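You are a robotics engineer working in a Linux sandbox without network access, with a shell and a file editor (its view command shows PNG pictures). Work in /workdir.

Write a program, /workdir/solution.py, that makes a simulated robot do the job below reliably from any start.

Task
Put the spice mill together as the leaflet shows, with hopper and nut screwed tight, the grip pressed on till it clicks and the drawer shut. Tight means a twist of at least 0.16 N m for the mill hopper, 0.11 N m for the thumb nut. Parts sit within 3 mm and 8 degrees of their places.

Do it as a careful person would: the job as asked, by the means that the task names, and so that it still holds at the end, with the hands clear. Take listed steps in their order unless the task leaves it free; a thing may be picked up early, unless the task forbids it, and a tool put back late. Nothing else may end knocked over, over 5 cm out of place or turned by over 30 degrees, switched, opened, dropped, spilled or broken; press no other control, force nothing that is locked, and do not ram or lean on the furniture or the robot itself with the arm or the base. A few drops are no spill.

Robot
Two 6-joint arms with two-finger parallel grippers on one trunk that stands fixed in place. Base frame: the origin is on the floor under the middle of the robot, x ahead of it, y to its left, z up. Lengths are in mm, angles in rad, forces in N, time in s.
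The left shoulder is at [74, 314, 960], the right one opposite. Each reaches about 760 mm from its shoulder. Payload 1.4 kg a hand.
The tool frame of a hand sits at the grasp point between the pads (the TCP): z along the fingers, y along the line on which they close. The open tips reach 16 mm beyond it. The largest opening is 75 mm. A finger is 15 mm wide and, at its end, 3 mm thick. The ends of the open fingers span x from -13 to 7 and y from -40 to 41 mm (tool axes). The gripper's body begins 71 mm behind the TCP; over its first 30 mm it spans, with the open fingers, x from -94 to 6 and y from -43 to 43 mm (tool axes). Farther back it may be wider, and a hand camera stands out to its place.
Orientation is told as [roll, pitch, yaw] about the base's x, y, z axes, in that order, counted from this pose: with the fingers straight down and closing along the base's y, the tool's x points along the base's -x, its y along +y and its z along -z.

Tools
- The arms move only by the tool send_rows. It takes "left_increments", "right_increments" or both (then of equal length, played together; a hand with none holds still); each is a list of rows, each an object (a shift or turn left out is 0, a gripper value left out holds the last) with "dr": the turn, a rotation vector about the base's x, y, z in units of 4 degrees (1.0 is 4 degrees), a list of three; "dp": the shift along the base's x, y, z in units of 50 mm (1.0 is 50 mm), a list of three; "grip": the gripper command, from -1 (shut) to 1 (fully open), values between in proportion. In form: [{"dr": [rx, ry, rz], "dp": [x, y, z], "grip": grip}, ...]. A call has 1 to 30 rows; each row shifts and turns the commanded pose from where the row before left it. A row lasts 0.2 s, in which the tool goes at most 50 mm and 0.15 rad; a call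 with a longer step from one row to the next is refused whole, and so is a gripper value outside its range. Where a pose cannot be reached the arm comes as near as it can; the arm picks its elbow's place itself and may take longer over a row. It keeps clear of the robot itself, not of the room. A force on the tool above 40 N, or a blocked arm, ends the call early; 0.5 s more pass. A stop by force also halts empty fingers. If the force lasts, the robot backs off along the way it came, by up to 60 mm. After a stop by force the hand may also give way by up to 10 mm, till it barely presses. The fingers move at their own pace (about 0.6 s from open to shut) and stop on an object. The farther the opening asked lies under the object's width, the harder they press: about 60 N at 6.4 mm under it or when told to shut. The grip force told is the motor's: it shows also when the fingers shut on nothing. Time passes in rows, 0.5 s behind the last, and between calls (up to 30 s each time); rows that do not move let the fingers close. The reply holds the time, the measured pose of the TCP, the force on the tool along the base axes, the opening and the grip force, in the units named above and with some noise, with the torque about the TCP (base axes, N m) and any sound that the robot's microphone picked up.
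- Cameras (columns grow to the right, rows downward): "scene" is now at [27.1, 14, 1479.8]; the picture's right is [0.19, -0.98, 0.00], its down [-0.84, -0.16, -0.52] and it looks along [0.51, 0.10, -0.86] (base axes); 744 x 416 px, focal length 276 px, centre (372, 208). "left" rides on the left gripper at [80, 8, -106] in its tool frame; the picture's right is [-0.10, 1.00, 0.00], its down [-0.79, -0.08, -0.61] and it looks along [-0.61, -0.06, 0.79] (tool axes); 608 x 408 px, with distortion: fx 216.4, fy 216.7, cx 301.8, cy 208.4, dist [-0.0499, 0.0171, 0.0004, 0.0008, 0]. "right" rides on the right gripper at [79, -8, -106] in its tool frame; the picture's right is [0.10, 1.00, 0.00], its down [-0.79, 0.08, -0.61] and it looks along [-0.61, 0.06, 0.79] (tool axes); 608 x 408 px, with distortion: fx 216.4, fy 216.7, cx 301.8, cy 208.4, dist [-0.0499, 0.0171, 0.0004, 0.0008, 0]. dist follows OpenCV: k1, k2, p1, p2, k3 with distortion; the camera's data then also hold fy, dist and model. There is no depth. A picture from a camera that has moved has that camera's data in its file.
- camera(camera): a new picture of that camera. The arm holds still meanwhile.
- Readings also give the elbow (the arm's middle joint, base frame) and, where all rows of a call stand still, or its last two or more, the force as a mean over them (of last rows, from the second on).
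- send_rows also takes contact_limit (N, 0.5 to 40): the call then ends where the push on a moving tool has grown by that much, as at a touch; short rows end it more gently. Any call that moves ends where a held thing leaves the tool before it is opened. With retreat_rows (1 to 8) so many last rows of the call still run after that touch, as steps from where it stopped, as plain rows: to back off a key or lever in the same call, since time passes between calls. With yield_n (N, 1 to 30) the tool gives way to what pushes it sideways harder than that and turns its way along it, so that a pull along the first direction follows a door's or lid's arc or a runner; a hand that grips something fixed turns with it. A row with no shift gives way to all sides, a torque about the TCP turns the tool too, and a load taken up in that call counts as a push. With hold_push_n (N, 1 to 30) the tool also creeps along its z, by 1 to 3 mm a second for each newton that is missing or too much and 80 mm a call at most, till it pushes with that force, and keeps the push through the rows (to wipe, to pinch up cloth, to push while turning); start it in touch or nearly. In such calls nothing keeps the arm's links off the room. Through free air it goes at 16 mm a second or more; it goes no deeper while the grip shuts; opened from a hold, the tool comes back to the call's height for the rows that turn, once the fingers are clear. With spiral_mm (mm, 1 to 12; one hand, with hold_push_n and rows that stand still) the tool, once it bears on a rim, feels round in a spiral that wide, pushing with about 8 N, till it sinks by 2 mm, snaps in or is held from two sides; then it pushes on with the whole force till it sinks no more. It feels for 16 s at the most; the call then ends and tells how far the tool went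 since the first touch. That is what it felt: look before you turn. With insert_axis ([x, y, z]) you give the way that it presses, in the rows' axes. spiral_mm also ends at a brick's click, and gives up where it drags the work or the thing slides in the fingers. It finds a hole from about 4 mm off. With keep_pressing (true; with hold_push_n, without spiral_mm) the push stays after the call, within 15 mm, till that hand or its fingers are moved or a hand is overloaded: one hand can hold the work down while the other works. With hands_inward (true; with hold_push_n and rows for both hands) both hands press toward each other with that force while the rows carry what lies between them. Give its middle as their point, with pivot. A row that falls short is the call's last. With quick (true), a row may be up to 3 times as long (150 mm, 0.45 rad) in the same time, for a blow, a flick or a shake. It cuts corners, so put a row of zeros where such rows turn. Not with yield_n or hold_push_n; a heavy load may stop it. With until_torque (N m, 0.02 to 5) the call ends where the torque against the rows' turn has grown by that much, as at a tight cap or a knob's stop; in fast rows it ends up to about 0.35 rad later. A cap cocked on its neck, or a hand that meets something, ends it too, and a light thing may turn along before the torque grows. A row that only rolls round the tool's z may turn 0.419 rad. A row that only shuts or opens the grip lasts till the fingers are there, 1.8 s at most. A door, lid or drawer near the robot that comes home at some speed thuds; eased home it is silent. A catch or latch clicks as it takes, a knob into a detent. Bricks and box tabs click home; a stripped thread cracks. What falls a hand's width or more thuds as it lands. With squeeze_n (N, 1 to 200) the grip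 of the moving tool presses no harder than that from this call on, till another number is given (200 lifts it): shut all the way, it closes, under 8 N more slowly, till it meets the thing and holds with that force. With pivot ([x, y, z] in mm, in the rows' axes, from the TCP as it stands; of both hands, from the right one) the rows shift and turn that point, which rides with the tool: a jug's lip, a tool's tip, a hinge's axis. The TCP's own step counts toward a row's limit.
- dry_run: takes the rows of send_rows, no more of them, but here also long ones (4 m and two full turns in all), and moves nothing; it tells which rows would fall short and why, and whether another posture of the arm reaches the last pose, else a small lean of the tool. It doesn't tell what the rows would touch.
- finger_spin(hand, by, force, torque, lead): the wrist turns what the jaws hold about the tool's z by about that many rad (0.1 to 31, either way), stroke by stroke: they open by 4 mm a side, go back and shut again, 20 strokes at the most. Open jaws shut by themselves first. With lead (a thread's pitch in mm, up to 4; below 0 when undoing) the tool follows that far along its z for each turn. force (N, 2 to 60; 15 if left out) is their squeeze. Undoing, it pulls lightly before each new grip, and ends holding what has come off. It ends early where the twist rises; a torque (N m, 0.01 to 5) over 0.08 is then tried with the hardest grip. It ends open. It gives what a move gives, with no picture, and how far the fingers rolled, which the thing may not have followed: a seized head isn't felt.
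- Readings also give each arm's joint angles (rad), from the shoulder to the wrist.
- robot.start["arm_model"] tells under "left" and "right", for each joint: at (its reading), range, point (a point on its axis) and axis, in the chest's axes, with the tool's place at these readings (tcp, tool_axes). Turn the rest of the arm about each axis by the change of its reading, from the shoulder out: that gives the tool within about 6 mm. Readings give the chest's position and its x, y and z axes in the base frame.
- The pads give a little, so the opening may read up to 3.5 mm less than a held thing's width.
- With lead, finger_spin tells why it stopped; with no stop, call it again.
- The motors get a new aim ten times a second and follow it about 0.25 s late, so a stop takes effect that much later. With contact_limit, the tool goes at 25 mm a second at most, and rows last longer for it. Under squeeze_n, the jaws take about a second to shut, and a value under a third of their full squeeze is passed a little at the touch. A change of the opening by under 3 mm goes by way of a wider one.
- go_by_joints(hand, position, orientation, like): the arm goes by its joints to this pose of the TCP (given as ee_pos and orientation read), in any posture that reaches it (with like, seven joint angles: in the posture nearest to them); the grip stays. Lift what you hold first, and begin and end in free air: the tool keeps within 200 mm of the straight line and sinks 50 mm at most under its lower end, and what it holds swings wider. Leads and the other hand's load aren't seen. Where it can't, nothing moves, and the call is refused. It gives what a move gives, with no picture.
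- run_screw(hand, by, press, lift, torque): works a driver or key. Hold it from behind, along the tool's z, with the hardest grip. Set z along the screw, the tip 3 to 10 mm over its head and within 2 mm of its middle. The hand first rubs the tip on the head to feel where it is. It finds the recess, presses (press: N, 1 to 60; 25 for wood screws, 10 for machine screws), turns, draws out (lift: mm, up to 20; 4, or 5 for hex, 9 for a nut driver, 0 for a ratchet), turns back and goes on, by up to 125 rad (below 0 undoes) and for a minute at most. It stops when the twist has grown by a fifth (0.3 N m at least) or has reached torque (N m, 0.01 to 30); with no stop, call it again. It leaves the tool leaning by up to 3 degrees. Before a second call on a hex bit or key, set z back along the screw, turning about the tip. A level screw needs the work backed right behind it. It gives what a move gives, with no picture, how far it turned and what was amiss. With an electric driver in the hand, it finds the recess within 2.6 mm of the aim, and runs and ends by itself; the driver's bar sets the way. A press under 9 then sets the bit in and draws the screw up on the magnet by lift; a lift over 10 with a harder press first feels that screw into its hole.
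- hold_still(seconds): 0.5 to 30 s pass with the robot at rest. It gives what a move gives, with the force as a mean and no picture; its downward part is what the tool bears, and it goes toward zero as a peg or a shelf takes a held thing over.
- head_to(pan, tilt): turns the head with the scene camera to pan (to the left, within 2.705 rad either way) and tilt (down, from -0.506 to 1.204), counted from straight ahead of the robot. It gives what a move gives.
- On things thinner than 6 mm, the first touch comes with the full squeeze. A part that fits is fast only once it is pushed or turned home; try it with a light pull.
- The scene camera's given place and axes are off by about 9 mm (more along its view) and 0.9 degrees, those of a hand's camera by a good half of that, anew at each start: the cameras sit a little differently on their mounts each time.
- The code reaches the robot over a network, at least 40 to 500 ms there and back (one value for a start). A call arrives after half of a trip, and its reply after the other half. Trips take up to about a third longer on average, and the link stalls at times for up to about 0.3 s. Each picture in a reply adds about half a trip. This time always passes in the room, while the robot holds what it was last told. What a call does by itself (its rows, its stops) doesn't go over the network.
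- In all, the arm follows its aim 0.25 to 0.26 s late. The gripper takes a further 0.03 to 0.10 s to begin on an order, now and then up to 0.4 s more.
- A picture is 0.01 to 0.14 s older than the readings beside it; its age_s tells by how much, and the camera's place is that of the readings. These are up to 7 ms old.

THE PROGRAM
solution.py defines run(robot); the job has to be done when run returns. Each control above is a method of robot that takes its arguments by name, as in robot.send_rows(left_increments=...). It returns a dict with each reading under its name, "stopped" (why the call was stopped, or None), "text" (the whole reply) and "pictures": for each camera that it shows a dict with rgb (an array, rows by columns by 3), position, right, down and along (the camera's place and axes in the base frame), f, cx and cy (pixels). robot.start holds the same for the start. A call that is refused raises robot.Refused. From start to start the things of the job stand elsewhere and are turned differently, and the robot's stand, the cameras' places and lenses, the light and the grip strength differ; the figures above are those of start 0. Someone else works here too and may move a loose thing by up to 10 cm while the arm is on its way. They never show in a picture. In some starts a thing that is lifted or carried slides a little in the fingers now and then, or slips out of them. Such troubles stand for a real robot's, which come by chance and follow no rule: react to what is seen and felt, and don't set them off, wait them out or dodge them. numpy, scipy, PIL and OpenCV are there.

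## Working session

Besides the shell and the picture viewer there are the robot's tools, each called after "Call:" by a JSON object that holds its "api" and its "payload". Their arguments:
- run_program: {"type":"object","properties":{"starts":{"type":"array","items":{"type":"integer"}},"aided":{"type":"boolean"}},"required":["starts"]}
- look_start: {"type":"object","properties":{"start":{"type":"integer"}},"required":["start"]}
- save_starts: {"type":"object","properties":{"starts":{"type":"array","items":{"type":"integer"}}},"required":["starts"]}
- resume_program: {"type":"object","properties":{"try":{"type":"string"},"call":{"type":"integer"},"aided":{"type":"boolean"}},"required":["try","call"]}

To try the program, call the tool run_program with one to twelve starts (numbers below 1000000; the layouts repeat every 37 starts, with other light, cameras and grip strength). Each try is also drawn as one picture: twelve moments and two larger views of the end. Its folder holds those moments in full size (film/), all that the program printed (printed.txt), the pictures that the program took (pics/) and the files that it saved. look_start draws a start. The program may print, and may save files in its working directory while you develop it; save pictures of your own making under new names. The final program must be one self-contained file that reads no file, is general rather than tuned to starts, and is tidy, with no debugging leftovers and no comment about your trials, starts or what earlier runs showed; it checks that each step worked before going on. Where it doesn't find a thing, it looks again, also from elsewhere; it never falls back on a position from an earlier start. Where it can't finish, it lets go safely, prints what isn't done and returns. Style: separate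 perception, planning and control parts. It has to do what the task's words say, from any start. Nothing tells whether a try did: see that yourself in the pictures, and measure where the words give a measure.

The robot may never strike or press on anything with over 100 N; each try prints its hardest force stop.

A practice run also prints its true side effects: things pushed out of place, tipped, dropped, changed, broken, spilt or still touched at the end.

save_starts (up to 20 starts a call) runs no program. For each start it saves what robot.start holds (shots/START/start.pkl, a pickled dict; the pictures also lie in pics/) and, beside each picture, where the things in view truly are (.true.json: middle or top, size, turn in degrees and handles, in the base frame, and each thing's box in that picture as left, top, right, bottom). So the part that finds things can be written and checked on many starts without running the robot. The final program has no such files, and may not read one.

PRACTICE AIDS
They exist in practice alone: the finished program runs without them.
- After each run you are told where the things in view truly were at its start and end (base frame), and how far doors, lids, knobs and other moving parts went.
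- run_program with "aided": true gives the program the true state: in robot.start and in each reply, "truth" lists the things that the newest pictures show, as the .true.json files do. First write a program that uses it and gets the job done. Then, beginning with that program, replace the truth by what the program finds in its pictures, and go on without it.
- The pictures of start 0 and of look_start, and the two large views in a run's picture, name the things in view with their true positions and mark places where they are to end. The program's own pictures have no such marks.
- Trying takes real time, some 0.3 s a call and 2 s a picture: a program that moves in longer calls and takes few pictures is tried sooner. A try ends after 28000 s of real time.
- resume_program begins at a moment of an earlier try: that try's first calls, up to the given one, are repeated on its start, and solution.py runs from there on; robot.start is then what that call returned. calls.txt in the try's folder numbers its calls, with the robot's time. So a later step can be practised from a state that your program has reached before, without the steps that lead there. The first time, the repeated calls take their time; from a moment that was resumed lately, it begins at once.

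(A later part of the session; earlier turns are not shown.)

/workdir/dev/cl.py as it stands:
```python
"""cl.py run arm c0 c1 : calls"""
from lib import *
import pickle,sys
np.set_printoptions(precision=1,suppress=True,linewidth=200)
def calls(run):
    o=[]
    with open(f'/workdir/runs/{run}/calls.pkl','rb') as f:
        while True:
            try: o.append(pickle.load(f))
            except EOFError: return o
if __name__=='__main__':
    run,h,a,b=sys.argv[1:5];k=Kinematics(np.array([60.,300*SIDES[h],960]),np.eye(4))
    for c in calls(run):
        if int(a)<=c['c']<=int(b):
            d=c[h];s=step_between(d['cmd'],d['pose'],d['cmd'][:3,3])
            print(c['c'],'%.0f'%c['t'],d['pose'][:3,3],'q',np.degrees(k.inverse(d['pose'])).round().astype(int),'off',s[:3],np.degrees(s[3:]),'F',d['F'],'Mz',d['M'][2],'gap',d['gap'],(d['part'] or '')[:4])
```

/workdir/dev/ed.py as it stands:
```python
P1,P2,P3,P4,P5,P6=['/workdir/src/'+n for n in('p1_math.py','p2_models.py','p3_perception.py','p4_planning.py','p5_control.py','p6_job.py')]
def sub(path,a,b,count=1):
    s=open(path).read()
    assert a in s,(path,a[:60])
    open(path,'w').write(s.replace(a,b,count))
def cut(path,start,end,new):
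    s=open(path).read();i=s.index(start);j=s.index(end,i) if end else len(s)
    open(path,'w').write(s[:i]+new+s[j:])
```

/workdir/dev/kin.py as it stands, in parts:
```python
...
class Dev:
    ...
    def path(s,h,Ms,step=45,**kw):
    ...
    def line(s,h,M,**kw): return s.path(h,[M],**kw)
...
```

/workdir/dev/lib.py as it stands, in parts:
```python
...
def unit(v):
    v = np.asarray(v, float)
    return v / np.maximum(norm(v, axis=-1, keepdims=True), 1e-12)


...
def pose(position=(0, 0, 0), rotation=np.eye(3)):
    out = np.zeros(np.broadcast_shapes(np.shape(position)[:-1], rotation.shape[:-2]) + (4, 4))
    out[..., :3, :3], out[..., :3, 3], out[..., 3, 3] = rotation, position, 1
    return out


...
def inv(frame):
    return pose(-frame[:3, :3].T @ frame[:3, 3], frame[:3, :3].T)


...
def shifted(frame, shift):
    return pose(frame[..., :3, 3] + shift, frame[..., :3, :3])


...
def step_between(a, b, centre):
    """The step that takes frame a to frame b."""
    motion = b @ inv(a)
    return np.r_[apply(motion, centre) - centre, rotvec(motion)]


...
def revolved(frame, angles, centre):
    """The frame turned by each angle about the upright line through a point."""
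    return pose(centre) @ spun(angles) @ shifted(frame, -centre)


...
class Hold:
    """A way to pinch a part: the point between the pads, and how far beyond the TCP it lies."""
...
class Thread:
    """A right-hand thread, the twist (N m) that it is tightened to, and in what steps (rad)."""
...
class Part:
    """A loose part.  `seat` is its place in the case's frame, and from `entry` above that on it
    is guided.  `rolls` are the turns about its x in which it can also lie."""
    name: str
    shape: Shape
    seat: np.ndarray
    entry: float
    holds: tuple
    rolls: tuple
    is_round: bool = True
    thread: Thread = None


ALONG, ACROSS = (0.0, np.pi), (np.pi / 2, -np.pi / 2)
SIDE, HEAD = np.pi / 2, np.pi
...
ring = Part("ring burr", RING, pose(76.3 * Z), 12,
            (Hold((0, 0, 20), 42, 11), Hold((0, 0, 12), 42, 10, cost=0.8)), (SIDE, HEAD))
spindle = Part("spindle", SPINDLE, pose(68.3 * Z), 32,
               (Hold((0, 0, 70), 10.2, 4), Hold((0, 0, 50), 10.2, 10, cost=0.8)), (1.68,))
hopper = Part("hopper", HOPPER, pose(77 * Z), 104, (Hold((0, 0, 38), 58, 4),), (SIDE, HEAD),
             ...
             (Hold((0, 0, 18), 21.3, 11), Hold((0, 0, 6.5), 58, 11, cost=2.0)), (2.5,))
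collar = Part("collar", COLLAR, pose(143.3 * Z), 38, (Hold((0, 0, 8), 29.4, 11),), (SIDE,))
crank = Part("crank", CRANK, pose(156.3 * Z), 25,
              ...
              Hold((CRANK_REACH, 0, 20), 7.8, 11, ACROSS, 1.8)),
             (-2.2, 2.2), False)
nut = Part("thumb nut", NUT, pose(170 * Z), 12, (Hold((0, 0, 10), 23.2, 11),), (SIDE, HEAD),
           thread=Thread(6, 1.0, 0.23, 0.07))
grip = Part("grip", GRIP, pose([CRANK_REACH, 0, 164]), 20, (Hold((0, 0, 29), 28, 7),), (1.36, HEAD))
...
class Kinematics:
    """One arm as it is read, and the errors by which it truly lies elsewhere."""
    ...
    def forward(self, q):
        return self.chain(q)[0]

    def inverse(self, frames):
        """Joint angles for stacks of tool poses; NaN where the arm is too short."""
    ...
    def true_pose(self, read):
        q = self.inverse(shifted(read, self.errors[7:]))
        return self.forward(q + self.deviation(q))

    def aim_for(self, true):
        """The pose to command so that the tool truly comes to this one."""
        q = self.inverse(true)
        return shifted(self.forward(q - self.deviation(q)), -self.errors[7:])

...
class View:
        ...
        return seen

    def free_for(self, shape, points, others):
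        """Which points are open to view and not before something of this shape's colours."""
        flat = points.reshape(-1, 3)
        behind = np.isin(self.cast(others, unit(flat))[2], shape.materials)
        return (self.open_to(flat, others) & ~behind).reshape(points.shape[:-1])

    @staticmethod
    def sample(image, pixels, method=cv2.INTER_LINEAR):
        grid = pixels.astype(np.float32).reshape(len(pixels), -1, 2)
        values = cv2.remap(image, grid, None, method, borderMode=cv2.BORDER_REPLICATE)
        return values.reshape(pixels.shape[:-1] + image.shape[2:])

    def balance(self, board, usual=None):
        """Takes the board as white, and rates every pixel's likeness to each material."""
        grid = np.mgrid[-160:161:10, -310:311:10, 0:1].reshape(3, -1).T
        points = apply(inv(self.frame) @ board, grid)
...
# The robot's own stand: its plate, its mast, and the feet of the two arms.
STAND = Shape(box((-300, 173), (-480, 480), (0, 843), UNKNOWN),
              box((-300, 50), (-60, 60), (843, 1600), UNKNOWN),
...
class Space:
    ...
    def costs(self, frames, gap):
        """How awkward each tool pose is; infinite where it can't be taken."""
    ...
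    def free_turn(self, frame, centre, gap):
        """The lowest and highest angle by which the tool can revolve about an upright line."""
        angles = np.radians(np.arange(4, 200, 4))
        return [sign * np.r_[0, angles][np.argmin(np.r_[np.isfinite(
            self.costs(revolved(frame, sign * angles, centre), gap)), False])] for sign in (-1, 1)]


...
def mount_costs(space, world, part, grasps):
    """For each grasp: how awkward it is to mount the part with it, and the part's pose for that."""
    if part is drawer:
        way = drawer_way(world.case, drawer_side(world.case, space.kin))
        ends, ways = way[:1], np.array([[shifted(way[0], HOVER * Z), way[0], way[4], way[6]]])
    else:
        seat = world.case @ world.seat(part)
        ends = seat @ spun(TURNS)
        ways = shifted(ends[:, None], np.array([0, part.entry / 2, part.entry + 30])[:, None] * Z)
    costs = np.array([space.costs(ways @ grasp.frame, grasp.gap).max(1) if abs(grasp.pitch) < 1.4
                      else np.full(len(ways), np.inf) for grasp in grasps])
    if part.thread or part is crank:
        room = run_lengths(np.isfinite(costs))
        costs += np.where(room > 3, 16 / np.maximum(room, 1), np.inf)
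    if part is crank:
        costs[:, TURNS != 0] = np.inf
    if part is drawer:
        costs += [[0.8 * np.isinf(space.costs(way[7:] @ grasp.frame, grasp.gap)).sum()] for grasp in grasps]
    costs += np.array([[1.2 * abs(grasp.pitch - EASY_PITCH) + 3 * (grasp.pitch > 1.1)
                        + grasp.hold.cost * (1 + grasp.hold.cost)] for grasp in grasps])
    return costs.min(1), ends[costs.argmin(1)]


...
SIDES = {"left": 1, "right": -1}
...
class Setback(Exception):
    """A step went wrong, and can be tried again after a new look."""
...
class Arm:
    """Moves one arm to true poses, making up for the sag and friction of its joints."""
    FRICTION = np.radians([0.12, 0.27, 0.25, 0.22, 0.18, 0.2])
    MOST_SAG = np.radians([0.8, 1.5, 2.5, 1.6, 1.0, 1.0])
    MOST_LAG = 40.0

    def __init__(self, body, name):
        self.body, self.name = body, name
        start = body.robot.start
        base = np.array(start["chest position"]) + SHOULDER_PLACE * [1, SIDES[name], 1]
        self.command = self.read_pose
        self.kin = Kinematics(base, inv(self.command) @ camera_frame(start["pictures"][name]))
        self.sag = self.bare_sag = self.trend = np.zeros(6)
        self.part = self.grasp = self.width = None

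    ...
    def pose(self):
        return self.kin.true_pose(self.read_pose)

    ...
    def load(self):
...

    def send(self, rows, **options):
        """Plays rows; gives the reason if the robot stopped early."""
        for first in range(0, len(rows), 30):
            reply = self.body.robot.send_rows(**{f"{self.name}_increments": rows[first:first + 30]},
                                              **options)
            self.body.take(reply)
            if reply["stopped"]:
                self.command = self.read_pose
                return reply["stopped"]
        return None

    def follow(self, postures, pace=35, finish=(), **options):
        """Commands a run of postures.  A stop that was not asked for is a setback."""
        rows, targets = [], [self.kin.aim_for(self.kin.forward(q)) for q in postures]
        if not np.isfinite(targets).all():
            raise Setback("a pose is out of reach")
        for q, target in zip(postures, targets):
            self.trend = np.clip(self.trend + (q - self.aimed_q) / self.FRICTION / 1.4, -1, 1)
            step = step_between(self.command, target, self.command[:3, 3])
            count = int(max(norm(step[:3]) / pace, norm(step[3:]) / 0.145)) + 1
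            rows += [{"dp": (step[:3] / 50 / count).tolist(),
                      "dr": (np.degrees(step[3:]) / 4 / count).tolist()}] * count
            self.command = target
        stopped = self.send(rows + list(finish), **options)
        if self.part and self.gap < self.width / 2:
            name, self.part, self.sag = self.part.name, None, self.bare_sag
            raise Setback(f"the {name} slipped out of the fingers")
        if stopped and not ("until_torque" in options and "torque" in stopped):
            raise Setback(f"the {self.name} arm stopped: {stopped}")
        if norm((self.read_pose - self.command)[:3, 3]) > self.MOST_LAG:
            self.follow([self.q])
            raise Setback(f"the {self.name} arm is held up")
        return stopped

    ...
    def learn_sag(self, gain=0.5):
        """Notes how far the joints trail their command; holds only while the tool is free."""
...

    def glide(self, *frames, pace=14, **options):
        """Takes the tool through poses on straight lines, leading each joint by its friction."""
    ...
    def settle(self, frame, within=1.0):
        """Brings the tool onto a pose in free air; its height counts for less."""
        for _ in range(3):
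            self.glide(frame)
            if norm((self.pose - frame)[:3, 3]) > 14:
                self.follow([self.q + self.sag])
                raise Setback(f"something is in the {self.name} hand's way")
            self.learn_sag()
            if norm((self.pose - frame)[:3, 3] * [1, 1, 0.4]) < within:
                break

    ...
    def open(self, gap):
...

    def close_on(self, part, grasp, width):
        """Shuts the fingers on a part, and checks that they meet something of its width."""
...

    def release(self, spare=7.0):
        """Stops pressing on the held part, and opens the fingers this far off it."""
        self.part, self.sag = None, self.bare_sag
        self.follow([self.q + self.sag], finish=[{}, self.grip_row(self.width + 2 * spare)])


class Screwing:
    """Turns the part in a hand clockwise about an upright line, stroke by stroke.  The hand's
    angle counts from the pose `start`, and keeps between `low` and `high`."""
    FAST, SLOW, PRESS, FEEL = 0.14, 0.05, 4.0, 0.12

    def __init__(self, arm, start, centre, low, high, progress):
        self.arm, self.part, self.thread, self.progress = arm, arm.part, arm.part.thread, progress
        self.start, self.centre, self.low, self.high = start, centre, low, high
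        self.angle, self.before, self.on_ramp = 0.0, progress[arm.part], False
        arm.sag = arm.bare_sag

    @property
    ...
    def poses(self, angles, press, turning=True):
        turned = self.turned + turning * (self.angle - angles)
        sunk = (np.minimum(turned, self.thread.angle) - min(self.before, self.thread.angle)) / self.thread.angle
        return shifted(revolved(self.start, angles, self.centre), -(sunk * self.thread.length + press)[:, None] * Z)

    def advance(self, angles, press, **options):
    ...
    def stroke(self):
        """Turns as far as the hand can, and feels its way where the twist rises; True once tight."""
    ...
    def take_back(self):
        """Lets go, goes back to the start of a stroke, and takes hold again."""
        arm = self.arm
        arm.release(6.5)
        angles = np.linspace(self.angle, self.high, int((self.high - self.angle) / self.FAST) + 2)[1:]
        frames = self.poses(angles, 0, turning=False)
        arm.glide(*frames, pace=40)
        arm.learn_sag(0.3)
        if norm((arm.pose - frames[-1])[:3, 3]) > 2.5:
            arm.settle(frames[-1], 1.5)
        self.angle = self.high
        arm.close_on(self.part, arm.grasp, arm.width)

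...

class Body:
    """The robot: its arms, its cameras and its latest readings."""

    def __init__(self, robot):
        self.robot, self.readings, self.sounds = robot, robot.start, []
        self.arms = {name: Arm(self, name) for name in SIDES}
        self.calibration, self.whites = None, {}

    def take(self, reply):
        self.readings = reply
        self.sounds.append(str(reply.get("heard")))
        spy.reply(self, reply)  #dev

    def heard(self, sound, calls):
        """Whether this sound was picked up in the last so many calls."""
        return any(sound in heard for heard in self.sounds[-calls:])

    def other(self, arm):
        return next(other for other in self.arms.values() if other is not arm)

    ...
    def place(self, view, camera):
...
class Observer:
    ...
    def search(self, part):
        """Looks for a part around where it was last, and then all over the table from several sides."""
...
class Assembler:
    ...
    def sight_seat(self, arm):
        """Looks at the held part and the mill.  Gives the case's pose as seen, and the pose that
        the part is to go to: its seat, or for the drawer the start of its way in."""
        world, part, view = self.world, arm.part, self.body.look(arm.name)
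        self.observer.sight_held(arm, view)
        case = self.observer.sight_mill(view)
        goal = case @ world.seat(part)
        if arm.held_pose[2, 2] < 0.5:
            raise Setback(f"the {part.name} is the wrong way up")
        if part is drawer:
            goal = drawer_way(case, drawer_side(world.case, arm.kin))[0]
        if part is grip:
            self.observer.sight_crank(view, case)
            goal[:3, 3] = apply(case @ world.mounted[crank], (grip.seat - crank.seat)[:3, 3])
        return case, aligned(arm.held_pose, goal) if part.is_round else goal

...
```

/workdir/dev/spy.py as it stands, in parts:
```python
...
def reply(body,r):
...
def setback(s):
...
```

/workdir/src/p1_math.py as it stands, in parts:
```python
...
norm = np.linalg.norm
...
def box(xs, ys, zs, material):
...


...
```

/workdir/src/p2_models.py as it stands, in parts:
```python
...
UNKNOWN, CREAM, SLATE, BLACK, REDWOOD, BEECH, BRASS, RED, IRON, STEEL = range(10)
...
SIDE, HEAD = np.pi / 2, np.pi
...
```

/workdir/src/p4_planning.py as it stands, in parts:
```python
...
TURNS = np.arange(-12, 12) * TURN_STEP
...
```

```bash
cd /workdir/dev; sed -n '/MOVE hopper/,/MOVE cover/p' ../runs/029_start121/log.txt | cut -c3-170 | head -70; python3 cl.py 029_start121 right 160 200
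```

```text
 302s c146 #35 MOVE hopper right mount hold (0, 0, 38) pitch 45>45 gap 75 cost 2.2 to [472. -37. 829.]
 312s c150 #36 close hopper 0.76 (0.72) at [336. 255. 784.] tilt 0 |true err [-4.1  3.5  7.1] tilt 0
 317s c155 #36 picked gap 57.2 miss [ 1.  -0.8  1. ]
 324s c160 #37 held 0.86 [-1.5 -0.2  0. ] [0.1 0.6 0. ]; wide 0.86 [-1.7 -0.2  0.1] [0.2 0.7 0. ] |true err [ 0.5 -1.6  4. ] tilt 0 own tilt 0.7
 324s c160 #37 mill 0.79 [ 0.2 -1.1  2.1] [ 0.11  0.04 -0.18]
 333s c167 #37   lower 0.0 0.0: 7.3 F [0.0, -0.4, -0.8]
 333s c167 #37 strokes -1.47 1.61
 337s c168 #37   stroke 0.23 h 0.2 M -0.01 
 358s c175 #37   stroke 0.72 h -8.2 M 0.06 
 377s c182 #37   stroke 1.10 h -4.4 M 0.01 STOP
 378s c183 #37   tighten -0.02 lag 1.6
 378s c184 #37   tighten 0.07 lag 2.1
 379s c185 #37   tighten 0.11 lag 2.5
 379s c185 #37   felt [-0.02, 0.07, 0.11]
 381s c186 #37   stroke 1.21 h -4.0 M 0.06 
 396s c191 #37   stroke 1.70 h -5.0 M 0.09 
 409s c198 #37   stroke 1.76 h -9.6 M 0.06 
 424s c200 #37   stroke 2.19 h -9.7 M 0.04 
 444s c208 #37   stroke 2.49 h -4.1 M -0.06 STOP
 445s c209 #37   tighten 0.13 lag 1.3
 446s c210 #37   tighten 0.14 lag 2.1
 447s c211 #37   tighten 0.19 lag 2.5
 447s c212 #37   tighten 0.16 lag 2.5
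 448s c213 #37   tighten 0.19 lag 2.4
 449s c214 #37   tighten 0.21 lag 2.6
 450s c215 #37   tighten 0.18 lag 2.7
 451s c216 #37   tighten 0.19 lag 2.6
 452s c217 #37   tighten 0.27 lag 2.5
 452s c218 #37   tighten 0.30 lag 2.9
 453s c219 #37   tighten 0.33 lag 2.9
 454s c220 #37   tighten 0.25 lag 2.4
 455s c221 #37   tighten 0.27 lag 3.0
 456s c222 #37   tighten 0.26 lag 3.0
 457s c223 #37   tighten 0.64 lag 3.0
 457s c223 #37 TIGHT 2.55 turns [0.13, 0.14, 0.19, 0.16, 0.19, 0.21, 0.18, 0.19, 0.27, 0.3, 0.33, 0.25, 0.27, 0.26, 0.64]
 460s c226 #38 mill 0.43 [-3.2  2.7  4.1] [ 0.02 -0.01  0.7 ]
 460s c226 #38 mill 0.69 [5.8 4.3 2.8] [0.06 0.03 1.32]
 460s c226 #38 VERIFY hopper 0.69 off [0.1 0.5 0.4] tilt 0.1 |true foot 77.0 (seat 77.0) tilt 0
 467s c229 #39 board in scene 0.88 [ 9.4  3.4 -0. ] -0.1
 467s c229 #39 BOARD MOVED
 467s c229 #39 mill in scene 0.76 [-3.2 -1.8 -5.6] 0.4
 467s c229 #39   still cover 0.72
 467s c229 #39   still collar 0.85
 467s c229 #39   still thumb nut 0.58
 467s c229 #39   still grip 0.80
 467s c229 #39   still crank 0.33
 467s c229 #39 MOVE cover right mount hold (0, 0, 18) pitch 30>30 gap 39 cost 0.3 to [487. -29. 874.]
161 326 [470.1 -35.4 991. ] q [33 14 97 20  0 -4] off [-5.5 -3.  -5.3] [-1.1  1.4  0.2] F [-0.3, -0.2, -0.7] Mz 0.04 gap 57.2 hopp
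162 327 [469.6 -36.1 988.7] q [32 14 98 19  0 -4] off [-6.  -3.4 -6.1] [-1.   1.5  0.1] F [0.8, -0.1, -0.8] Mz 0.01 gap 57.2 hopp
163 328 [470.3 -36.7 965.9] q [ 32  15 101  14   0  -4] off [-5.9 -4.4 -8. ] [-0.9  1.6 -0. ] F [-0.3, 0.2, -1.0] Mz -0.02 gap 57.2 hopp
164 329 [470.6 -35.7 946.4] q [ 32  17 104  11   0  -4] off [-5.5 -4.5 -6.8] [-0.9  1.8  0.2] F [0.8, -0.5, -0.7] Mz -0.03 gap 57.2 hopp
165 330 [471.  -35.5 925.6] q [ 32  18 107   6   0  -4] off [-5.7 -4.3 -6.8] [-1.   1.8  0.2] F [0.4, 0.0, -0.8] Mz 0.03 gap 57.2 hopp
166 332 [470.7 -34.2 905.4] q [ 33  20 109   2   0  -4] off [-5.9 -3.9 -6.2] [-1.   1.8  0. ] F [-0.3, 0.0, -0.5] Mz -0.01 gap 57.2 hopp
167 333 [474.1 -32.5 887.3] q [ 32  22 112  -4   0  -4] off [-4.1 -0.8  2.5] [-0.2  0.8  0.4] F [0.0, -0.4, -0.8] Mz 0.02 gap 57.0 hopp
168 337 [473.5 -37.2 877. ] q [  42   56   50   78  -44 -102] off [-0.2 -4.4  6. ] [-1.1 -0.6  0.5] F [-1.6, -3.8, -0.7] Mz -0.01 gap 57.0 hopp
169 339 [474.1 -37.3 878.1] q [  42   55   51   78  -45 -101] off [-0.  -0.3  1.1] [ 0.  -0.3  0.2] F [0.9, 1.4, 0.9] Mz -0.05 gap 70.8 
170 344 [484.8 -37.4 873.8] q [ 21  61  42  83  46 102] off [ 8.9  1.9 -5.9] [ 0.6 -1.5 -0.9] F [-4.9, -2.3, -0.6] Mz 0.07 gap 71.5 
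171 345 [481.5 -38.2 873.9] q [ 21  61  42  83  46 102] off [  9.3   2.2 -10.4] [ 0.2 -1.8 -0.4] F [0.1, 0.8, -1.5] Mz 0.0 gap 71.1 
172 346 [481.9 -39.  874.2] q [ 21  61  42  84  46 102] off [  7.5   1.4 -15.8] [-0.7 -1.2 -0.4] F [-7.8, -2.6, -3.2] Mz 0.0 gap 71.3 
173 346 [482.  -39.3 874.5] q [ 21  60  43  83  46 102] off [  7.1  -0.1 -18.6] [-1.1 -0.8 -0.8] F [-13.9, -3.2, -4.8] Mz 0.04 gap 71.5 
174 348 [484.5 -38.4 874.8] q [ 21  61  41  83  46 101] off [  9.6   0.8 -18.3] [-1.4 -0.8 -1.5] F [4.3, 3.3, 0.5] Mz -0.05 gap 56.8 
175 358 [476.  -26.6 869.1] q [ 43  57  50  76 -42 -98] off [ 4.8  5.6 -9.5] [ 0.3 -0.   2.1] F [3.2, 2.3, 0.1] Mz 0.06 gap 56.5 hopp
176 360 [475.7 -26.2 869.9] q [ 43  57  49  76 -42 -98] off [ 1.6 -0.4 -8.1] [-0.4 -0.4 -0.2] F [-0.9, -0.9, -0.4] Mz -0.05 gap 70.6 
177 365 [490.4 -31.8 892. ] q [ 21  60  40  83  47 104] off [15.2  5.6  2.2] [ 1.8 -4.3  0.1] F [-5.5, -1.5, -2.2] Mz -0.02 gap 70.6 
178 366 [486.1 -34.8 885.7] q [ 21  60  41  83  47 103] off [14.8  4.8  1.5] [ 1.8 -4.   0. ] F [0.5, 0.5, -0.6] Mz -0.02 gap 70.6 
179 367 [488.7 -35.4 882.3] q [ 21  61  41  83  47 103] off [18.7  5.2  1.2] [ 2.  -4.3 -0.4] F [-4.8, -1.0, 0.0] Mz 0.06 gap 71.1 
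180 368 [484.8 -35.2 879.6] q [ 21  60  41  83  47 102] off [16.7  5.8 -4.4] [ 1.6 -3.3 -0.6] F [5.7, 2.2, -0.6] Mz -0.01 gap 70.6 
181 370 [483.5 -36.7 878.5] q [ 21  60  42  83  47 102] off [15.4  4.3 -5.5] [ 1.2 -2.6 -1.1] F [5.9, 3.2, 0.4] Mz -0.02 gap 57.6 
182 377 [475.1 -25.  878.4] q [ 42  32  95  20 -36 -48] off [ 7.9 12.6  7. ] [-0.  -4.2 40.3] F [1.1, 1.7, 2.2] Mz 0.01 gap 57.2 hopp
183 378 [475.2 -26.8 879.5] q [ 41  32  95  20 -35 -48] off [ 9.7 11.2  2.2] [ 1.2 -2.1  1.4] F [8.7, 7.5, 0.5] Mz -0.02 gap 57.2 hopp
184 378 [474.5 -26.7 878.1] q [ 41  32  94  21 -35 -49] off [ 7.  10.9  2.1] [ 1.5 -1.7  2.1] F [3.9, 3.5, -0.8] Mz 0.07 gap 57.2 hopp
185 379 [473.2 -25.  877.7] q [ 42  33  93  23 -36 -51] off [ 6.3 11.7  1.8] [ 1.4 -1.6  2.4] F [5.1, 3.8, -0.4] Mz 0.11 gap 57.2 hopp
186 381 [473.8 -24.9 873.4] q [ 43  55  52  75 -43 -99] off [ 6.6 12.7  2. ] [ 1.8 -1.7  2.5] F [6.2, 5.9, 0.0] Mz 0.06 gap 57.2 hopp
187 382 [469.4 -27.7 871.2] q [ 43  55  53  74 -44 -98] off [ 1.6  1.9 -4.7] [ 0.1 -0.3  0.6] F [0.8, 0.5, -0.2] Mz 0.0 gap 71.3 
188 387 [481.5 -42.9 881.4] q [ 21  59  43  84  45 103] off [12.7 -1.7  1. ] [ 0.3 -3.1 -0.6] F [-6.3, -1.7, -0.2] Mz -0.01 gap 71.3 
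189 388 [475.6 -38.3 878.4] q [ 22  59  44  83  46 102] off [ 7.6  0.7 -1.6] [ 0.3 -2.2 -0.5] F [0.8, 0.6, 2.2] Mz -0.02 gap 71.3 
190 390 [480.8 -34.3 878.3] q [ 22  59  44  82  46 102] off [12.8  4.7 -1.7] [ 1.  -3.7 -0.2] F [1.3, 0.8, -0.2] Mz 0.02 gap 57.2 
191 396 [475.1 -26.6 872.3] q [ 43  56  51  75 -44 -98] off [5.7 7.9 4. ] [ 0.7 -1.4  2.6] F [1.0, -1.0, 0.6] Mz 0.09 gap 56.5 hopp
192 398 [473.2 -26.9 870.3] q [ 43  56  51  75 -44 -97] off [ 1.9  1.2 -2.8] [ 0.2 -0.7  0.4] F [2.6, 4.0, -0.3] Mz 0.02 gap 70.6 
193 403 [481.1 -38.1 877.5] q [ 21  60  42  84  46 103] off [ 9.2  1.  -0.4] [ 0.6 -2.2 -0.5] F [-5.7, -1.2, -1.0] Mz -0.01 gap 70.6 
194 404 [475.6 -36.8 873.1] q [ 22  60  43  83  46 102] off [ 5.9  3.1 -2.7] [ 0.3 -1.9 -0.2] F [2.6, 0.3, -0.8] Mz 0.03 gap 70.6 
195 405 [484.1 -34.8 881.9] q [ 22  60  42  83  46 103] off [9.4 5.7 1.9] [ 0.6 -3.1 -0.1] F [2.2, 0.3, 0.1] Mz 0.0 gap 70.6 
196 406 [479.7 -37.6 873.3] q [ 21  60  43  83  46 103] off [ 7.7  4.8 -2.3] [ 0.3 -2.5  0.1] F [4.6, 0.4, -0.3] Mz -0.04 gap 70.6 
197 407 [482.  -36.2 872.3] q [ 21  60  43  82  47 103] off [10.   6.2 -3.3] [ 0.8 -2.8 -0.2] F [0.5, 2.9, -0.4] Mz 0.0 gap 57.6 
198 409 [479.8 -35.7 875.1] q [22 43 76 46 46 72] off [ 6.8  4.8 -3.8] [ 0.1 -1.4  0.2] F [5.3, 2.5, -0.2] Mz 0.06 gap 57.4 hopp
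199 418 [475.  -28.4 877.4] q [ 36  25 109  -2 -12 -16] off [4.1 7.8 9.4] [-1.  -5.7 71.7] F [6.8, 4.5, 0.2] Mz 0.1 gap 57.4 hopp
200 424 [475.4 -26.9 867.6] q [ 43  56  51  75 -43 -99] off [ 4.5  9.3 -0.4] [ 1.1 -1.   2.2] F [2.6, 2.1, 0.5] Mz 0.04 gap 57.4 hopp
```

```bash
cd /workdir/dev; cat > t_regrip.py <<'E'
from cl import *
import re,glob
for run in sys.argv[1:]:
    L=open(f'/workdir/runs/{run}/log.txt').read().splitlines();C=calls(run)
    for i,l in enumerate(L):
        m=re.search(r'c(\d+) #(\d+) strokes (.*)',l)
        if not m: continue
        c0=int(m[1]);n=int(m[2])
        c1=next((int(re.search(r' c(\d+) ',k)[1]) for k in L[i:] if 'TIGHT' in k or 'SETBACK' in k),10**6)
        d=pickle.load(open(f'/workdir/runs/{run}/view_%03d.pkl'%n,'rb'))
        h=[h for h in SIDES if d['arms'][h]['part']][0];A=d['arms'][h]
        k=Kinematics(A['base'],A['given']);k.errors=A['errors']
        E=[c for c in C if c0<=c['c']<=c1];P=[k.true_pose(c[h]['pose']) for c in E]
        centre=(P[0]@inv(A['grasp']))[:3,3]
        print(run,h,A['part'],'strokes',m[3],'elbow0 %.0f'%np.degrees(k.inverse(P[0])[2]))
        out=[];g0=E[0][h]['gap'];n_open=0
        for j in range(1,len(E)):
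            n_open=n_open+1 if E[j-1][h]['gap']>g0+5 else 0
            if E[j][h]['gap']<g0+3 and E[j-1][h]['gap']>g0+5:
                s=''
                for T in (P[j-1],P[j]):
                    c=T[:3,1]*[1,1,0];c=unit(c);a=np.cross(c,Z);e=(T@inv(A['grasp']))[:3,3]-centre
                    s+='[%.0f %.0f %.0f]'%(e@a,e@c,e[2])
                out.append(s+'n%d'%n_open);el=np.degrees(k.inverse(P[j])[2])
        print('   elbow %.0f '%el+' '.join(out[:7]))
E
python3 t_regrip.py $(ls ../runs | grep 029_)
```

```text
029_start114 left hopper strokes -1.82 1.82 elbow0 114
   elbow 76 [0 3 1][-0 4 1]n2 [-1 3 -1][-2 5 -1]n2 [-1 2 -2][-1 4 -3]n2
029_start114 left thumb nut strokes -1.19 1.82 elbow0 118
   elbow 71 [3 5 -0][3 6 -0]n2 [1 4 -1][2 6 -1]n2 [1 3 -1][2 6 -1]n2 [3 4 -2][1 6 -1]n2 [2 4 -2][1 6 -1]n2 [1 5 -1][1 6 -2]n2 [1 5 -3][1 6 -2]n2
029_start119 left hopper strokes -1.40 1.19 elbow0 97
   elbow 43 [1 0 1][1 1 1]n3 [0 1 -3][2 1 0]n2 [1 0 -4][1 1 -4]n2 [1 -1 -4][2 1 -4]n2 [2 1 -5][2 1 -6]n2 [-0 1 -7][-0 1 -3]n2
029_start119 left thumb nut strokes -0.70 1.54 elbow0 83
   elbow 43 [-2 4 -4][-1 4 -3]n5 [-0 4 -1][0 4 -2]n2 [0 3 -1][1 2 1]n2 [-1 2 -2][-1 2 1]n2 [-1 2 -2][-1 2 -0]n2 [1 3 -3][1 3 -4]n2 [-2 2 -3][-1 1 0]n2
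029_start120 right hopper strokes -1.68 1.95 elbow0 127
   elbow 95 [-1 2 -0][-0 3 0]n2 [-0 3 -3][-1 3 -2]n2 [-0 4 -4][-0 3 -5]n2 [1 5 -5][1 3 -5]n2
029_start120 right thumb nut strokes -1.95 1.61 elbow0 117
   elbow 84 [1 3 -3][2 4 -3]n4 [0 2 -1][1 4 -1]n3 [0 2 -1][1 3 -2]n2 [1 2 -2][1 4 -1]n2 [1 3 -3][1 4 -3]n2 [1 4 -3][0 5 -3]n2 [-1 3 -3][-0 3 -3]n2
029_start121 right hopper strokes -1.47 1.61 elbow0 112
   elbow 43 [-3 0 -7][-3 -2 -7]n5 [-0 -5 -3][-1 -3 -4]n5 [2 5 -3][2 -2 -4]n3 [0 1 -9][1 -2 -10]n5 [-1 -3 -1][-0 -2 -3]n5
029_start121 left thumb nut strokes -0.77 1.40 elbow0 81
   elbow 41 [-0 4 1][0 4 1]n2 [-0 4 0][0 4 -0]n2 [-1 4 -1][-0 4 -1]n2 [-0 3 -2][0 3 -3]n2 [-1 4 -2][-0 4 -3]n2 [-0 4 -2][-0 4 -2]n2 [-0 4 -3][0 4 -2]n2
029_start122 left hopper strokes -1.68 1.88 elbow0 100
   elbow 58 [3 1 0][4 4 -2]n3 [2 1 -1][2 4 -1]n5 [4 1 -3][3 4 -3]n2 [3 1 -5][1 4 -5]n2
029_start122 right thumb nut strokes -1.75 1.12 elbow0 83
   elbow 45 [-1 2 1][-1 2 -0]n3 [1 3 -1][-1 3 0]n2 [-1 3 -1][-2 2 -0]n2 [0 3 -1][-0 3 -1]n2 [-2 3 -2][-2 2 -2]n2 [-0 3 -3][-0 3 -2]n2 [-2 2 -3][-1 2 -2]n2
029_start125 left hopper strokes -1.33 1.19 elbow0 97
   elbow 42 [2 -1 1][3 1 1]n2 [2 0 -1][2 1 -1]n2 [2 0 -2][2 1 -2]n2 [1 -1 -3][2 1 -4]n2 [2 1 -5][2 1 -4]n2
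029_start125 left thumb nut strokes -0.63 1.54 elbow0 80
   elbow 41 [-1 2 -3][-0 2 -2]n4 [-0 2 2][-0 2 2]n3 [0 1 1][1 2 1]n2 [1 1 -1][1 2 -0]n2 [0 3 -1][1 3 -1]n2 [1 3 -1][-0 3 -2]n2 [-0 2 -3][-0 3 -2]n2
029_start128 left hopper strokes -1.82 1.82 elbow0 118
   elbow 83 [-1 3 -0][-0 4 -1]n2 [-1 3 -2][-1 4 -2]n2 [-1 2 -4][-0 4 -4]n2
029_start128 left thumb nut strokes -1.82 1.12 elbow0 122
   elbow 86 [-1 1 -1][-0 2 -2]n3 [-1 3 -1][-1 2 -0]n2 [-1 2 -1][-1 1 -0]n2 [-1 2 0][-2 2 0]n2 [-2 1 -0][-2 1 -0]n2 [-1 3 -3][-1 3 -4]n4 [-2 4 -3][-2 3 -3]n2
029_start133 left hopper strokes -1.75 1.68 elbow0 98
   elbow 58 [1 0 -1][2 2 -1]n2 [2 2 -2][1 3 -3]n4 [0 0 -2][2 3 -3]n2 [2 2 -5][1 2 -5]n2
029_start133 left thumb nut strokes -0.91 1.88 elbow0 102
   elbow 58 [-1 5 0][-1 4 0]n2 [-1 4 -0][-0 4 -0]n2 [1 4 -1][-0 2 -0]n2 [0 4 0][-0 4 0]n2 [2 5 -3][-0 3 -2]n2 [-1 5 -2][-1 4 -1]n2 [-0 4 -3][0 4 -3]n2
029_start136 left hopper strokes -1.12 1.05 elbow0 98
   elbow 45 [2 1 0][2 -2 0]n4 [-0 0 -2][-1 -2 -3]n4 [0 -0 1][0 -2 -0]n4 [-1 0 -3][-0 -2 -2]n2 [1 -0 -3][1 -2 -5]n2 [-0 -0 -3][-0 -2 -4]n2
029_start136 right thumb nut strokes -0.91 0.42 elbow0 58
   elbow 36 [-2 4 -0][-2 2 1]n5 [-1 4 -0][-2 1 1]n2 [-2 1 -0][-2 1 -2]n2 [-3 2 -3][-3 1 -1]n2 [-1 1 -3][-2 1 -2]n2 [-1 4 -1][-2 1 -2]n2 [-3 2 -2][-2 1 -4]n2
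029_start143 left hopper strokes -1.19 1.26 elbow0 108
   elbow 35 [2 3 -2][2 -0 -0]n2 [3 -1 -1][2 -1 -3]n2 [3 1 -3][3 -1 -1]n2 [2 0 -3][2 -1 -6]n2 [3 1 -2][3 -0 1]n2
029_start144 right hopper strokes -1.82 1.75 elbow0 99
   elbow 60 [-3 1 1][-3 3 1]n2 [-1 -0 -1][-1 2 -1]n2 [-2 -0 -4][-2 3 -4]n2 [-2 2 -5][-3 3 -6]n2
029_start144 left thumb nut strokes -0.84 1.40 elbow0 87
   elbow 38 [-1 2 -4][-1 2 -3]n5 [-1 2 1][-0 3 1]n4 [-1 3 -1][-0 3 -0]n2 [-1 2 -2][-0 2 -1]n2 [0 2 -1][0 3 -1]n2 [-0 3 -3][0 3 -2]n2 [-1 3 -2][0 2 -2]n2
```

```bash
cd /workdir; grep -h -B1 TIGHT runs/029_*/log.txt runs/028_*/log.txt | grep -v '^--' | cut -c3-170
```

```text
 339s c169 #30   holds [0.37, 0.37]
 339s c169 #30 TIGHT 2.00 turns [0.15, 0.12, 0.21, 0.17, 0.2, 0.19, 0.24, 0.23, 0.23, 0.31, 0.33, 0.38, 0.3, 0.46]
 735s c345 #48   tighten 0.33 lag 0.5
 735s c345 #48 TIGHT 6.45 turns [0.17, 0.25, 0.18, 0.33]
 481s c219 #37   holds [0.47, 0.49]
 481s c219 #37 TIGHT 2.39 turns [0.13, 0.19, 0.18, 0.18, 0.19, 0.28, 0.26, 0.26, 0.3, 0.31, 0.27, 0.29, 0.49]
1012s c462 #62   holds [0.26, 0.22]
1012s c462 #62 TIGHT 6.44 turns [0.14, 0.09, 0.07, 0.1, 0.12, 0.15, 0.14, 0.13, 0.17, 0.12, 0.2, 0.12, 0.2, 0.15, 0.21, 0.2, 0.31]
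 465s c193 #35   tighten 0.53 lag 1.1
 465s c193 #35 TIGHT 2.02 turns [0.26, 0.31, 0.26, 0.53]
 947s c391 #53   tighten 0.33 lag 2.2
 947s c391 #53 TIGHT 7.37 turns [0.16, 0.17, 0.24, 0.33]
 457s c223 #37   tighten 0.64 lag 3.0
 457s c223 #37 TIGHT 2.55 turns [0.13, 0.14, 0.19, 0.16, 0.19, 0.21, 0.18, 0.19, 0.27, 0.3, 0.33, 0.25, 0.27, 0.26, 0.64]
 897s c440 #59   holds [0.28, 0.27]
 897s c440 #59 TIGHT 6.43 turns [0.14, 0.22, 0.2, 0.16, 0.19, 0.14, 0.17, 0.24, 0.3]
 386s c211 #37   holds [0.41, 0.36]
 386s c211 #37 TIGHT 2.01 turns [0.16, 0.2, 0.26, 0.29, 0.28, 0.21, 0.31, 0.27, 0.3, 0.47]
 840s c449 #60   holds [0.24, 0.19]
 840s c449 #60 TIGHT 7.37 turns [0.07, 0.11, 0.15, 0.21, 0.15, 0.28, 0.25]
 464s c222 #42   holds [0.41, 0.35]
 464s c222 #42 TIGHT 2.02 turns [0.16, 0.2, 0.15, 0.17, 0.17, 0.16, 0.26, 0.26, 0.34, 0.31, 0.32, 0.32, 0.26, 0.41, 0.44]
 899s c431 #65   holds [0.3, 0.24]
 899s c431 #65 TIGHT 6.41 turns [0.13, 0.22, 0.18, 0.19, 0.15, 0.14, 0.15, 0.13, 0.24, 0.32]
 515s c320 #50   tighten 0.59 lag 2.0
 515s c320 #50 TIGHT 2.01 turns [0.11, 0.19, 0.19, 0.24, 0.23, 0.25, 0.29, 0.29, 0.3, 0.33, 0.23, 0.59]
 993s c539 #77   tighten 0.37 lag 1.0
 993s c539 #77 TIGHT 6.39 turns [0.19, 0.23, 0.37]
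 359s c181 #30   tighten 0.60 lag 1.9
 359s c181 #30 TIGHT 2.01 turns [0.19, 0.13, 0.2, 0.13, 0.16, 0.19, 0.25, 0.28, 0.24, 0.25, 0.29, 0.34, 0.26, 0.6]
 826s c412 #57   holds [0.24, 0.21]
 826s c412 #57 TIGHT 6.43 turns [0.12, 0.16, 0.2, 0.14, 0.25, 0.29]
 479s c246 #41   tighten 0.68 lag 1.9
 479s c246 #41 TIGHT 2.02 turns [0.17, 0.07, 0.21, 0.14, 0.22, 0.24, 0.23, 0.33, 0.27, 0.34, 0.28, 0.34, 0.28, 0.68]
 853s c460 #61   holds [0.22, 0.24]
 853s c460 #61 TIGHT 3.93 turns [0.14, 0.18, 0.19, 0.24, 0.31]
 445s c236 #39   holds [0.37, 0.33]
 445s c236 #39 TIGHT 2.05 turns [0.07, 0.21, 0.22, 0.24, 0.21, 0.25, 0.27, 0.3, 0.26, 0.31, 0.32, 0.41]
 430s c219 #37   tighten 0.84 lag 2.0
 430s c219 #37 TIGHT 2.02 turns [0.3, 0.28, 0.23, 0.23, 0.29, 0.33, 0.84]
 920s c465 #63   holds [0.27, 0.26]
 920s c465 #63 TIGHT 6.35 turns [0.08, 0.1, 0.1, 0.18, 0.08, 0.17, 0.15, 0.2, 0.18, 0.12, 0.11, 0.23, 0.32]
 428s c246 #39   tighten 0.61 lag 1.2
 428s c246 #39 TIGHT 2.01 turns [0.26, 0.28, 0.61]
 822s c429 #56   tighten 0.39 lag 1.2
 822s c429 #56 TIGHT 6.39 turns [0.06, 0.05, 0.13, 0.19, 0.17, 0.18, 0.11, 0.22, 0.06, 0.13, 0.23, 0.23, 0.3, 0.14, 0.14, 0.16, 0.14, 0.39]
 416s c228 #45   tighten 0.66 lag 1.4
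 416s c228 #45 TIGHT 2.01 turns [0.13, 0.18, 0.18, 0.25, 0.3, 0.29, 0.23, 0.27, 0.27, 0.27, 0.26, 0.66]
 413s c231 #48   tighten 0.61 lag 1.6
 413s c231 #48 TIGHT 2.03 turns [0.21, 0.22, 0.21, 0.32, 0.27, 0.25, 0.24, 0.26, 0.32, 0.61]
 438s c193 #32   tighten 0.58 lag 2.2
 438s c193 #32 TIGHT 2.12 turns [0.15, 0.19, 0.18, 0.24, 0.22, 0.23, 0.23, 0.27, 0.29, 0.34, 0.31, 0.34, 0.35, 0.58]
 532s c265 #39   tighten 1.01 lag 5.4
 532s c265 #39 TIGHT 2.70 turns [-0.16, 0.2, 0.23, 0.2, 0.25, 0.3, 0.27, 0.28, 0.34, 0.28, 0.34, 0.35, 1.01]
 341s c176 #31   holds [0.42, 0.42]
 341s c176 #31 TIGHT 2.00 turns [0.22, 0.2, 0.24, 0.33, 0.29, 0.34, 0.3, 0.44]
 358s c177 #33   holds [0.34, 0.34]
 358s c177 #33 TIGHT 2.01 turns [0.22, 0.13, 0.2, 0.19, 0.23, 0.26, 0.28, 0.24, 0.31, 0.23, 0.48]
 373s c184 #32   tighten 0.59 lag 1.1
 373s c184 #32 TIGHT 2.02 turns [0.2, 0.21, 0.24, 0.25, 0.29, 0.27, 0.35, 0.32, 0.31, 0.29, 0.28, 0.59]
 371s c178 #34   holds [0.42, 0.39]
 371s c178 #34 TIGHT 2.02 turns [0.24, 0.21, 0.22, 0.25, 0.17, 0.21, 0.32, 0.24, 0.26, 0.19, 0.29, 0.3, 0.45]
 859s c406 #61   tighten 0.39 lag 0.8
 859s c406 #61 TIGHT 6.40 turns [0.09, 0.11, 0.17, 0.1, 0.12, 0.18, 0.09, 0.18, 0.13, 0.08, 0.13, 0.14, 0.14, 0.12, 0.23, 0.15, 0.39]
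```

```bash
cd /workdir; cat > /tmp/e1.py <<'E'
import sys; sys.path.insert(0,'/workdir/dev')
from ed import *
# ---- models
sub(P2,'''    is guided.  `rolls` are the turns about its x in which it can also lie."""''',
'''    is guided; let go of within `leeway` of it, it drops into place.  `rolls` are the turns about
    its x in which it can also lie.  `clear` is the score from which a find of it is believed."""''')
sub(P2,'''    is_round: bool = True
    thread: Thread = None
''','''    is_round: bool = True
    thread: Thread = None
    leeway: float = 2.8
    clear: float = 0.55
''')
sub(P2,'''Hold((0, 0, 12), 42, 10, cost=0.8)), (SIDE, HEAD))''','''Hold((0, 0, 12), 42, 10, cost=0.8)), (SIDE, HEAD), leeway=6.5)''')
sub(P2,'''Hold((0, 0, 50), 10.2, 10, cost=0.8)), (1.68,))''','''Hold((0, 0, 50), 10.2, 10, cost=0.8)), (1.68,),
               leeway=4.5, clear=0.48)''')
sub(P2,'''(Hold((0, 0, 8), 29.4, 11),), (SIDE,))''','''(Hold((0, 0, 8), 29.4, 11),), (SIDE,), leeway=7)''')
sub(P2,'''             (-2.2, 2.2), False)''','''             (-2.2, 2.2, -SIDE, SIDE), False, leeway=4, clear=0.51)''')
sub(P2,'thread=Thread(6, 1.0, 0.23, 0.07))','thread=Thread(6.35, 1.0, 0.23, 0.07))')
# ---- planning
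sub(P4,'box((-300, 173), (-480, 480), (0, 843), UNKNOWN)','box((-300, 176), (-480, 480), (0, 861), UNKNOWN)')
sub(P4,'''        """The lowest and highest angle by which the tool can revolve about an upright line."""
        angles = np.radians(np.arange(4, 200, 4))
        return [sign * np.r_[0, angles][np.argmin(np.r_[np.isfinite(
            self.costs(revolved(frame, sign * angles, centre), gap)), False])] for sign in (-1, 1)]
''','''        """The lowest and highest angle by which the tool can revolve about an upright line.  The
        elbow stays bent, as a stretched arm is hard to place."""
        angles, limits = np.radians(np.arange(4, 200, 4)), []
        least_bend = min(0.95, self.kin.inverse(frame)[2] - 0.35)
        for sign in (-1, 1):
            frames = revolved(frame, sign * angles, centre)
            free = np.isfinite(self.costs(frames, gap)) & (self.kin.inverse(frames)[:, 2] > least_bend)
            limits.append(sign * np.r_[0, angles][np.argmin(np.r_[free, False])])
        return limits
''')
sub(P4,'''    if part is drawer:
        costs += [[0.8''','''    if part is grip:
        costs += 0.8 * abs(np.sin(TURNS))
    if part is drawer:
        costs += [[0.8''')
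# ---- control
sub(P5,'''    MOST_LAG = 40.0
''','''    MOST_LAG = 40.0
    STIFFNESS = np.array([80, 80, 80, 10, 10, 10])
''')
cut(P5,'''            if reply["stopped"]:
                self.command = self.read_pose''','''        if self.part and self.gap < self.width / 2:''','''            if reply["stopped"]:
                self.command = self.read_pose
                return reply["stopped"]
            if any("out of reach" in key for key in reply):
                wanted, self.command = self.command, self.kin.aim_for(self.kin.forward(self.q + self.sag))
                spy.log("FELL SHORT by %.1f" % norm((wanted - self.command)[:3, 3]))  #dev
                return "it fell short" if norm((wanted - self.command)[:3, 3]) > 10 else None
        return None

    def rows_through(self, postures, pace):
        """The rows that take the command through a run of postures, at most `pace` mm in each."""
        rows, targets = [], [self.kin.aim_for(self.kin.forward(q)) for q in postures]
        if not np.isfinite(targets).all():
            raise Setback("a pose is out of reach")
        for q, target in zip(postures, targets):
            self.trend = np.clip(self.trend + (q - self.aimed_q) / self.FRICTION / 1.4, -1, 1)
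            step = step_between(self.command, target, self.command[:3, 3])
            count = int(max(norm(step[:3]) / pace, norm(step[3:]) / 0.145)) + 1
            rows += [{"dp": (step[:3] / 50 / count).tolist(),
                      "dr": (np.degrees(step[3:]) / 4 / count).tolist()}] * count
            self.command = target
        return rows

    def follow(self, postures, pace=35, finish=(), most_lag=MOST_LAG, **options):
        """Commands a run of postures.  A stop that was not asked for is a setback."""
        stopped = self.send(self.rows_through(postures, pace) + list(finish), **options)
''')
sub(P5,'''> self.MOST_LAG:
            self.follow([self.q])''','''> most_lag:
            self.follow([self.q])''')
sub(P5,'''    @staticmethod
    def grip_row(gap):''','''    def press(self, force):
        """Winds the soft joints up so that the tool pushes straight down on what it rests on."""
        levers = self.pose[2, 3] - self.kin.forward(self.q + 1e-3 * np.eye(6))[:, 2, 3]
        self.follow([self.q + self.sag + force * levers / self.STIFFNESS], 8, most_lag=np.inf)

    def relax(self, *finish):
        """Stops pushing on whatever the tool touches."""
        self.follow([self.q + self.sag], finish=finish)

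    @staticmethod
    def grip_row(gap):''')
sub(P5,'''                self.follow([self.q + self.sag])
                raise Setback(f"something''','''                self.relax()
                raise Setback(f"something''')
sub(P5,'''        self.follow([self.q + self.sag], finish=[{}, self.grip_row(self.width + 2 * spare)])''','''        self.relax({}, self.grip_row(self.width + 2 * spare))''')
sub(P5,'''    angle counts from the pose `start`, and keeps between `low` and `high`."""''','''    angle counts from the pose `start`, and keeps between `low` and `high`.  `aside` is how far
    the part has been felt to lie toward one finger when the hand is a quarter turn round."""''')
sub(P5,'''        self.angle, self.before, self.on_ramp = 0.0, progress[arm.part], False''','''        self.angle, self.aside, self.before, self.on_ramp = 0.0, 0.0, progress[arm.part], False''')
sub(P5,'''        return shifted(revolved(self.start, angles, self.centre), -(sunk * self.thread.length + press)[:, None] * Z)
''','''        frames = revolved(self.start, angles, self.centre) @ pose(self.aside * np.sin(angles)[:, None] * Y)
        return shifted(frames, -(sunk * self.thread.length + press)[:, None] * Z)
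''')
cut(P5,'''        frames = self.poses(angles, 0, turning=False)''','''class Body:''','''        frames = self.poses(angles, -self.CLEARANCE, turning=False)
        arm.glide(*frames, pace=40)
        arm.learn_sag(0.3)
        if norm((arm.pose - frames[-1])[:2, 3]) > 4.5:
            arm.glide(frames[-1])
        for _ in range(2):
            too_low = (frames[-1] - arm.pose)[2, 3]
            if abs(too_low) > 2.5:
                arm.glide(shifted(arm.pose, too_low * Z))
                arm.learn_sag(0.3)
        self.angle = self.high
        before = (inv(frames[-1]) @ arm.pose)[1, 3]  #dev
        arm.close_on(self.part, arm.grasp, arm.width)
        felt = (inv(frames[-1]) @ arm.pose)[1, 3]
        self.aside = np.clip(self.aside + 0.6 * felt * np.sin(self.high), -6, 6)
        spy.log("  regrip %.1f > %.1f aside %.1f dz %.1f" % (before, felt, self.aside, (arm.pose - frames[-1])[2, 3]), 2)  #dev

    def run(self):
        """Tells whether the part got tight within a few turns more than its thread has.  Unless
        that is felt just where the thread ends, it has to be felt again with a new hold."""
        felt = 0
        while self.turned < max(self.before, self.thread.angle) + 6 * np.pi:
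            if self.stroke():
                felt, late = felt + 1, self.turned - self.thread.angle
                if felt > 2 * (late < -0.6) + (late > 0.6):
                    return True
            self.take_back()
        return False


''')
sub(P5,'FAST, SLOW, PRESS, FEEL = 0.14, 0.05, 4.0, 0.12','FAST, SLOW, PRESS, CLEARANCE, FEEL = 0.14, 0.05, 4.0, 1.5, 0.12')
cut(P5,'''    def heard(self, sound, calls):''','''    def other(self, arm):''','')
sub(P5,'''        self.robot, self.readings, self.sounds = robot, robot.start, []''','''        self.robot, self.readings, self.clicked = robot, robot.start, False''')
sub(P5,'''        self.sounds.append(str(reply.get("heard")))''','''        self.clicked |= "snap" in str(reply.get("heard"))''')
E
python3 /tmp/e1.py; grep -h -o 'heard .*' runs/0*/log.txt | sort | uniq -c
```

```text
     20 heard None
      9 heard snap
      2 heard thud
```

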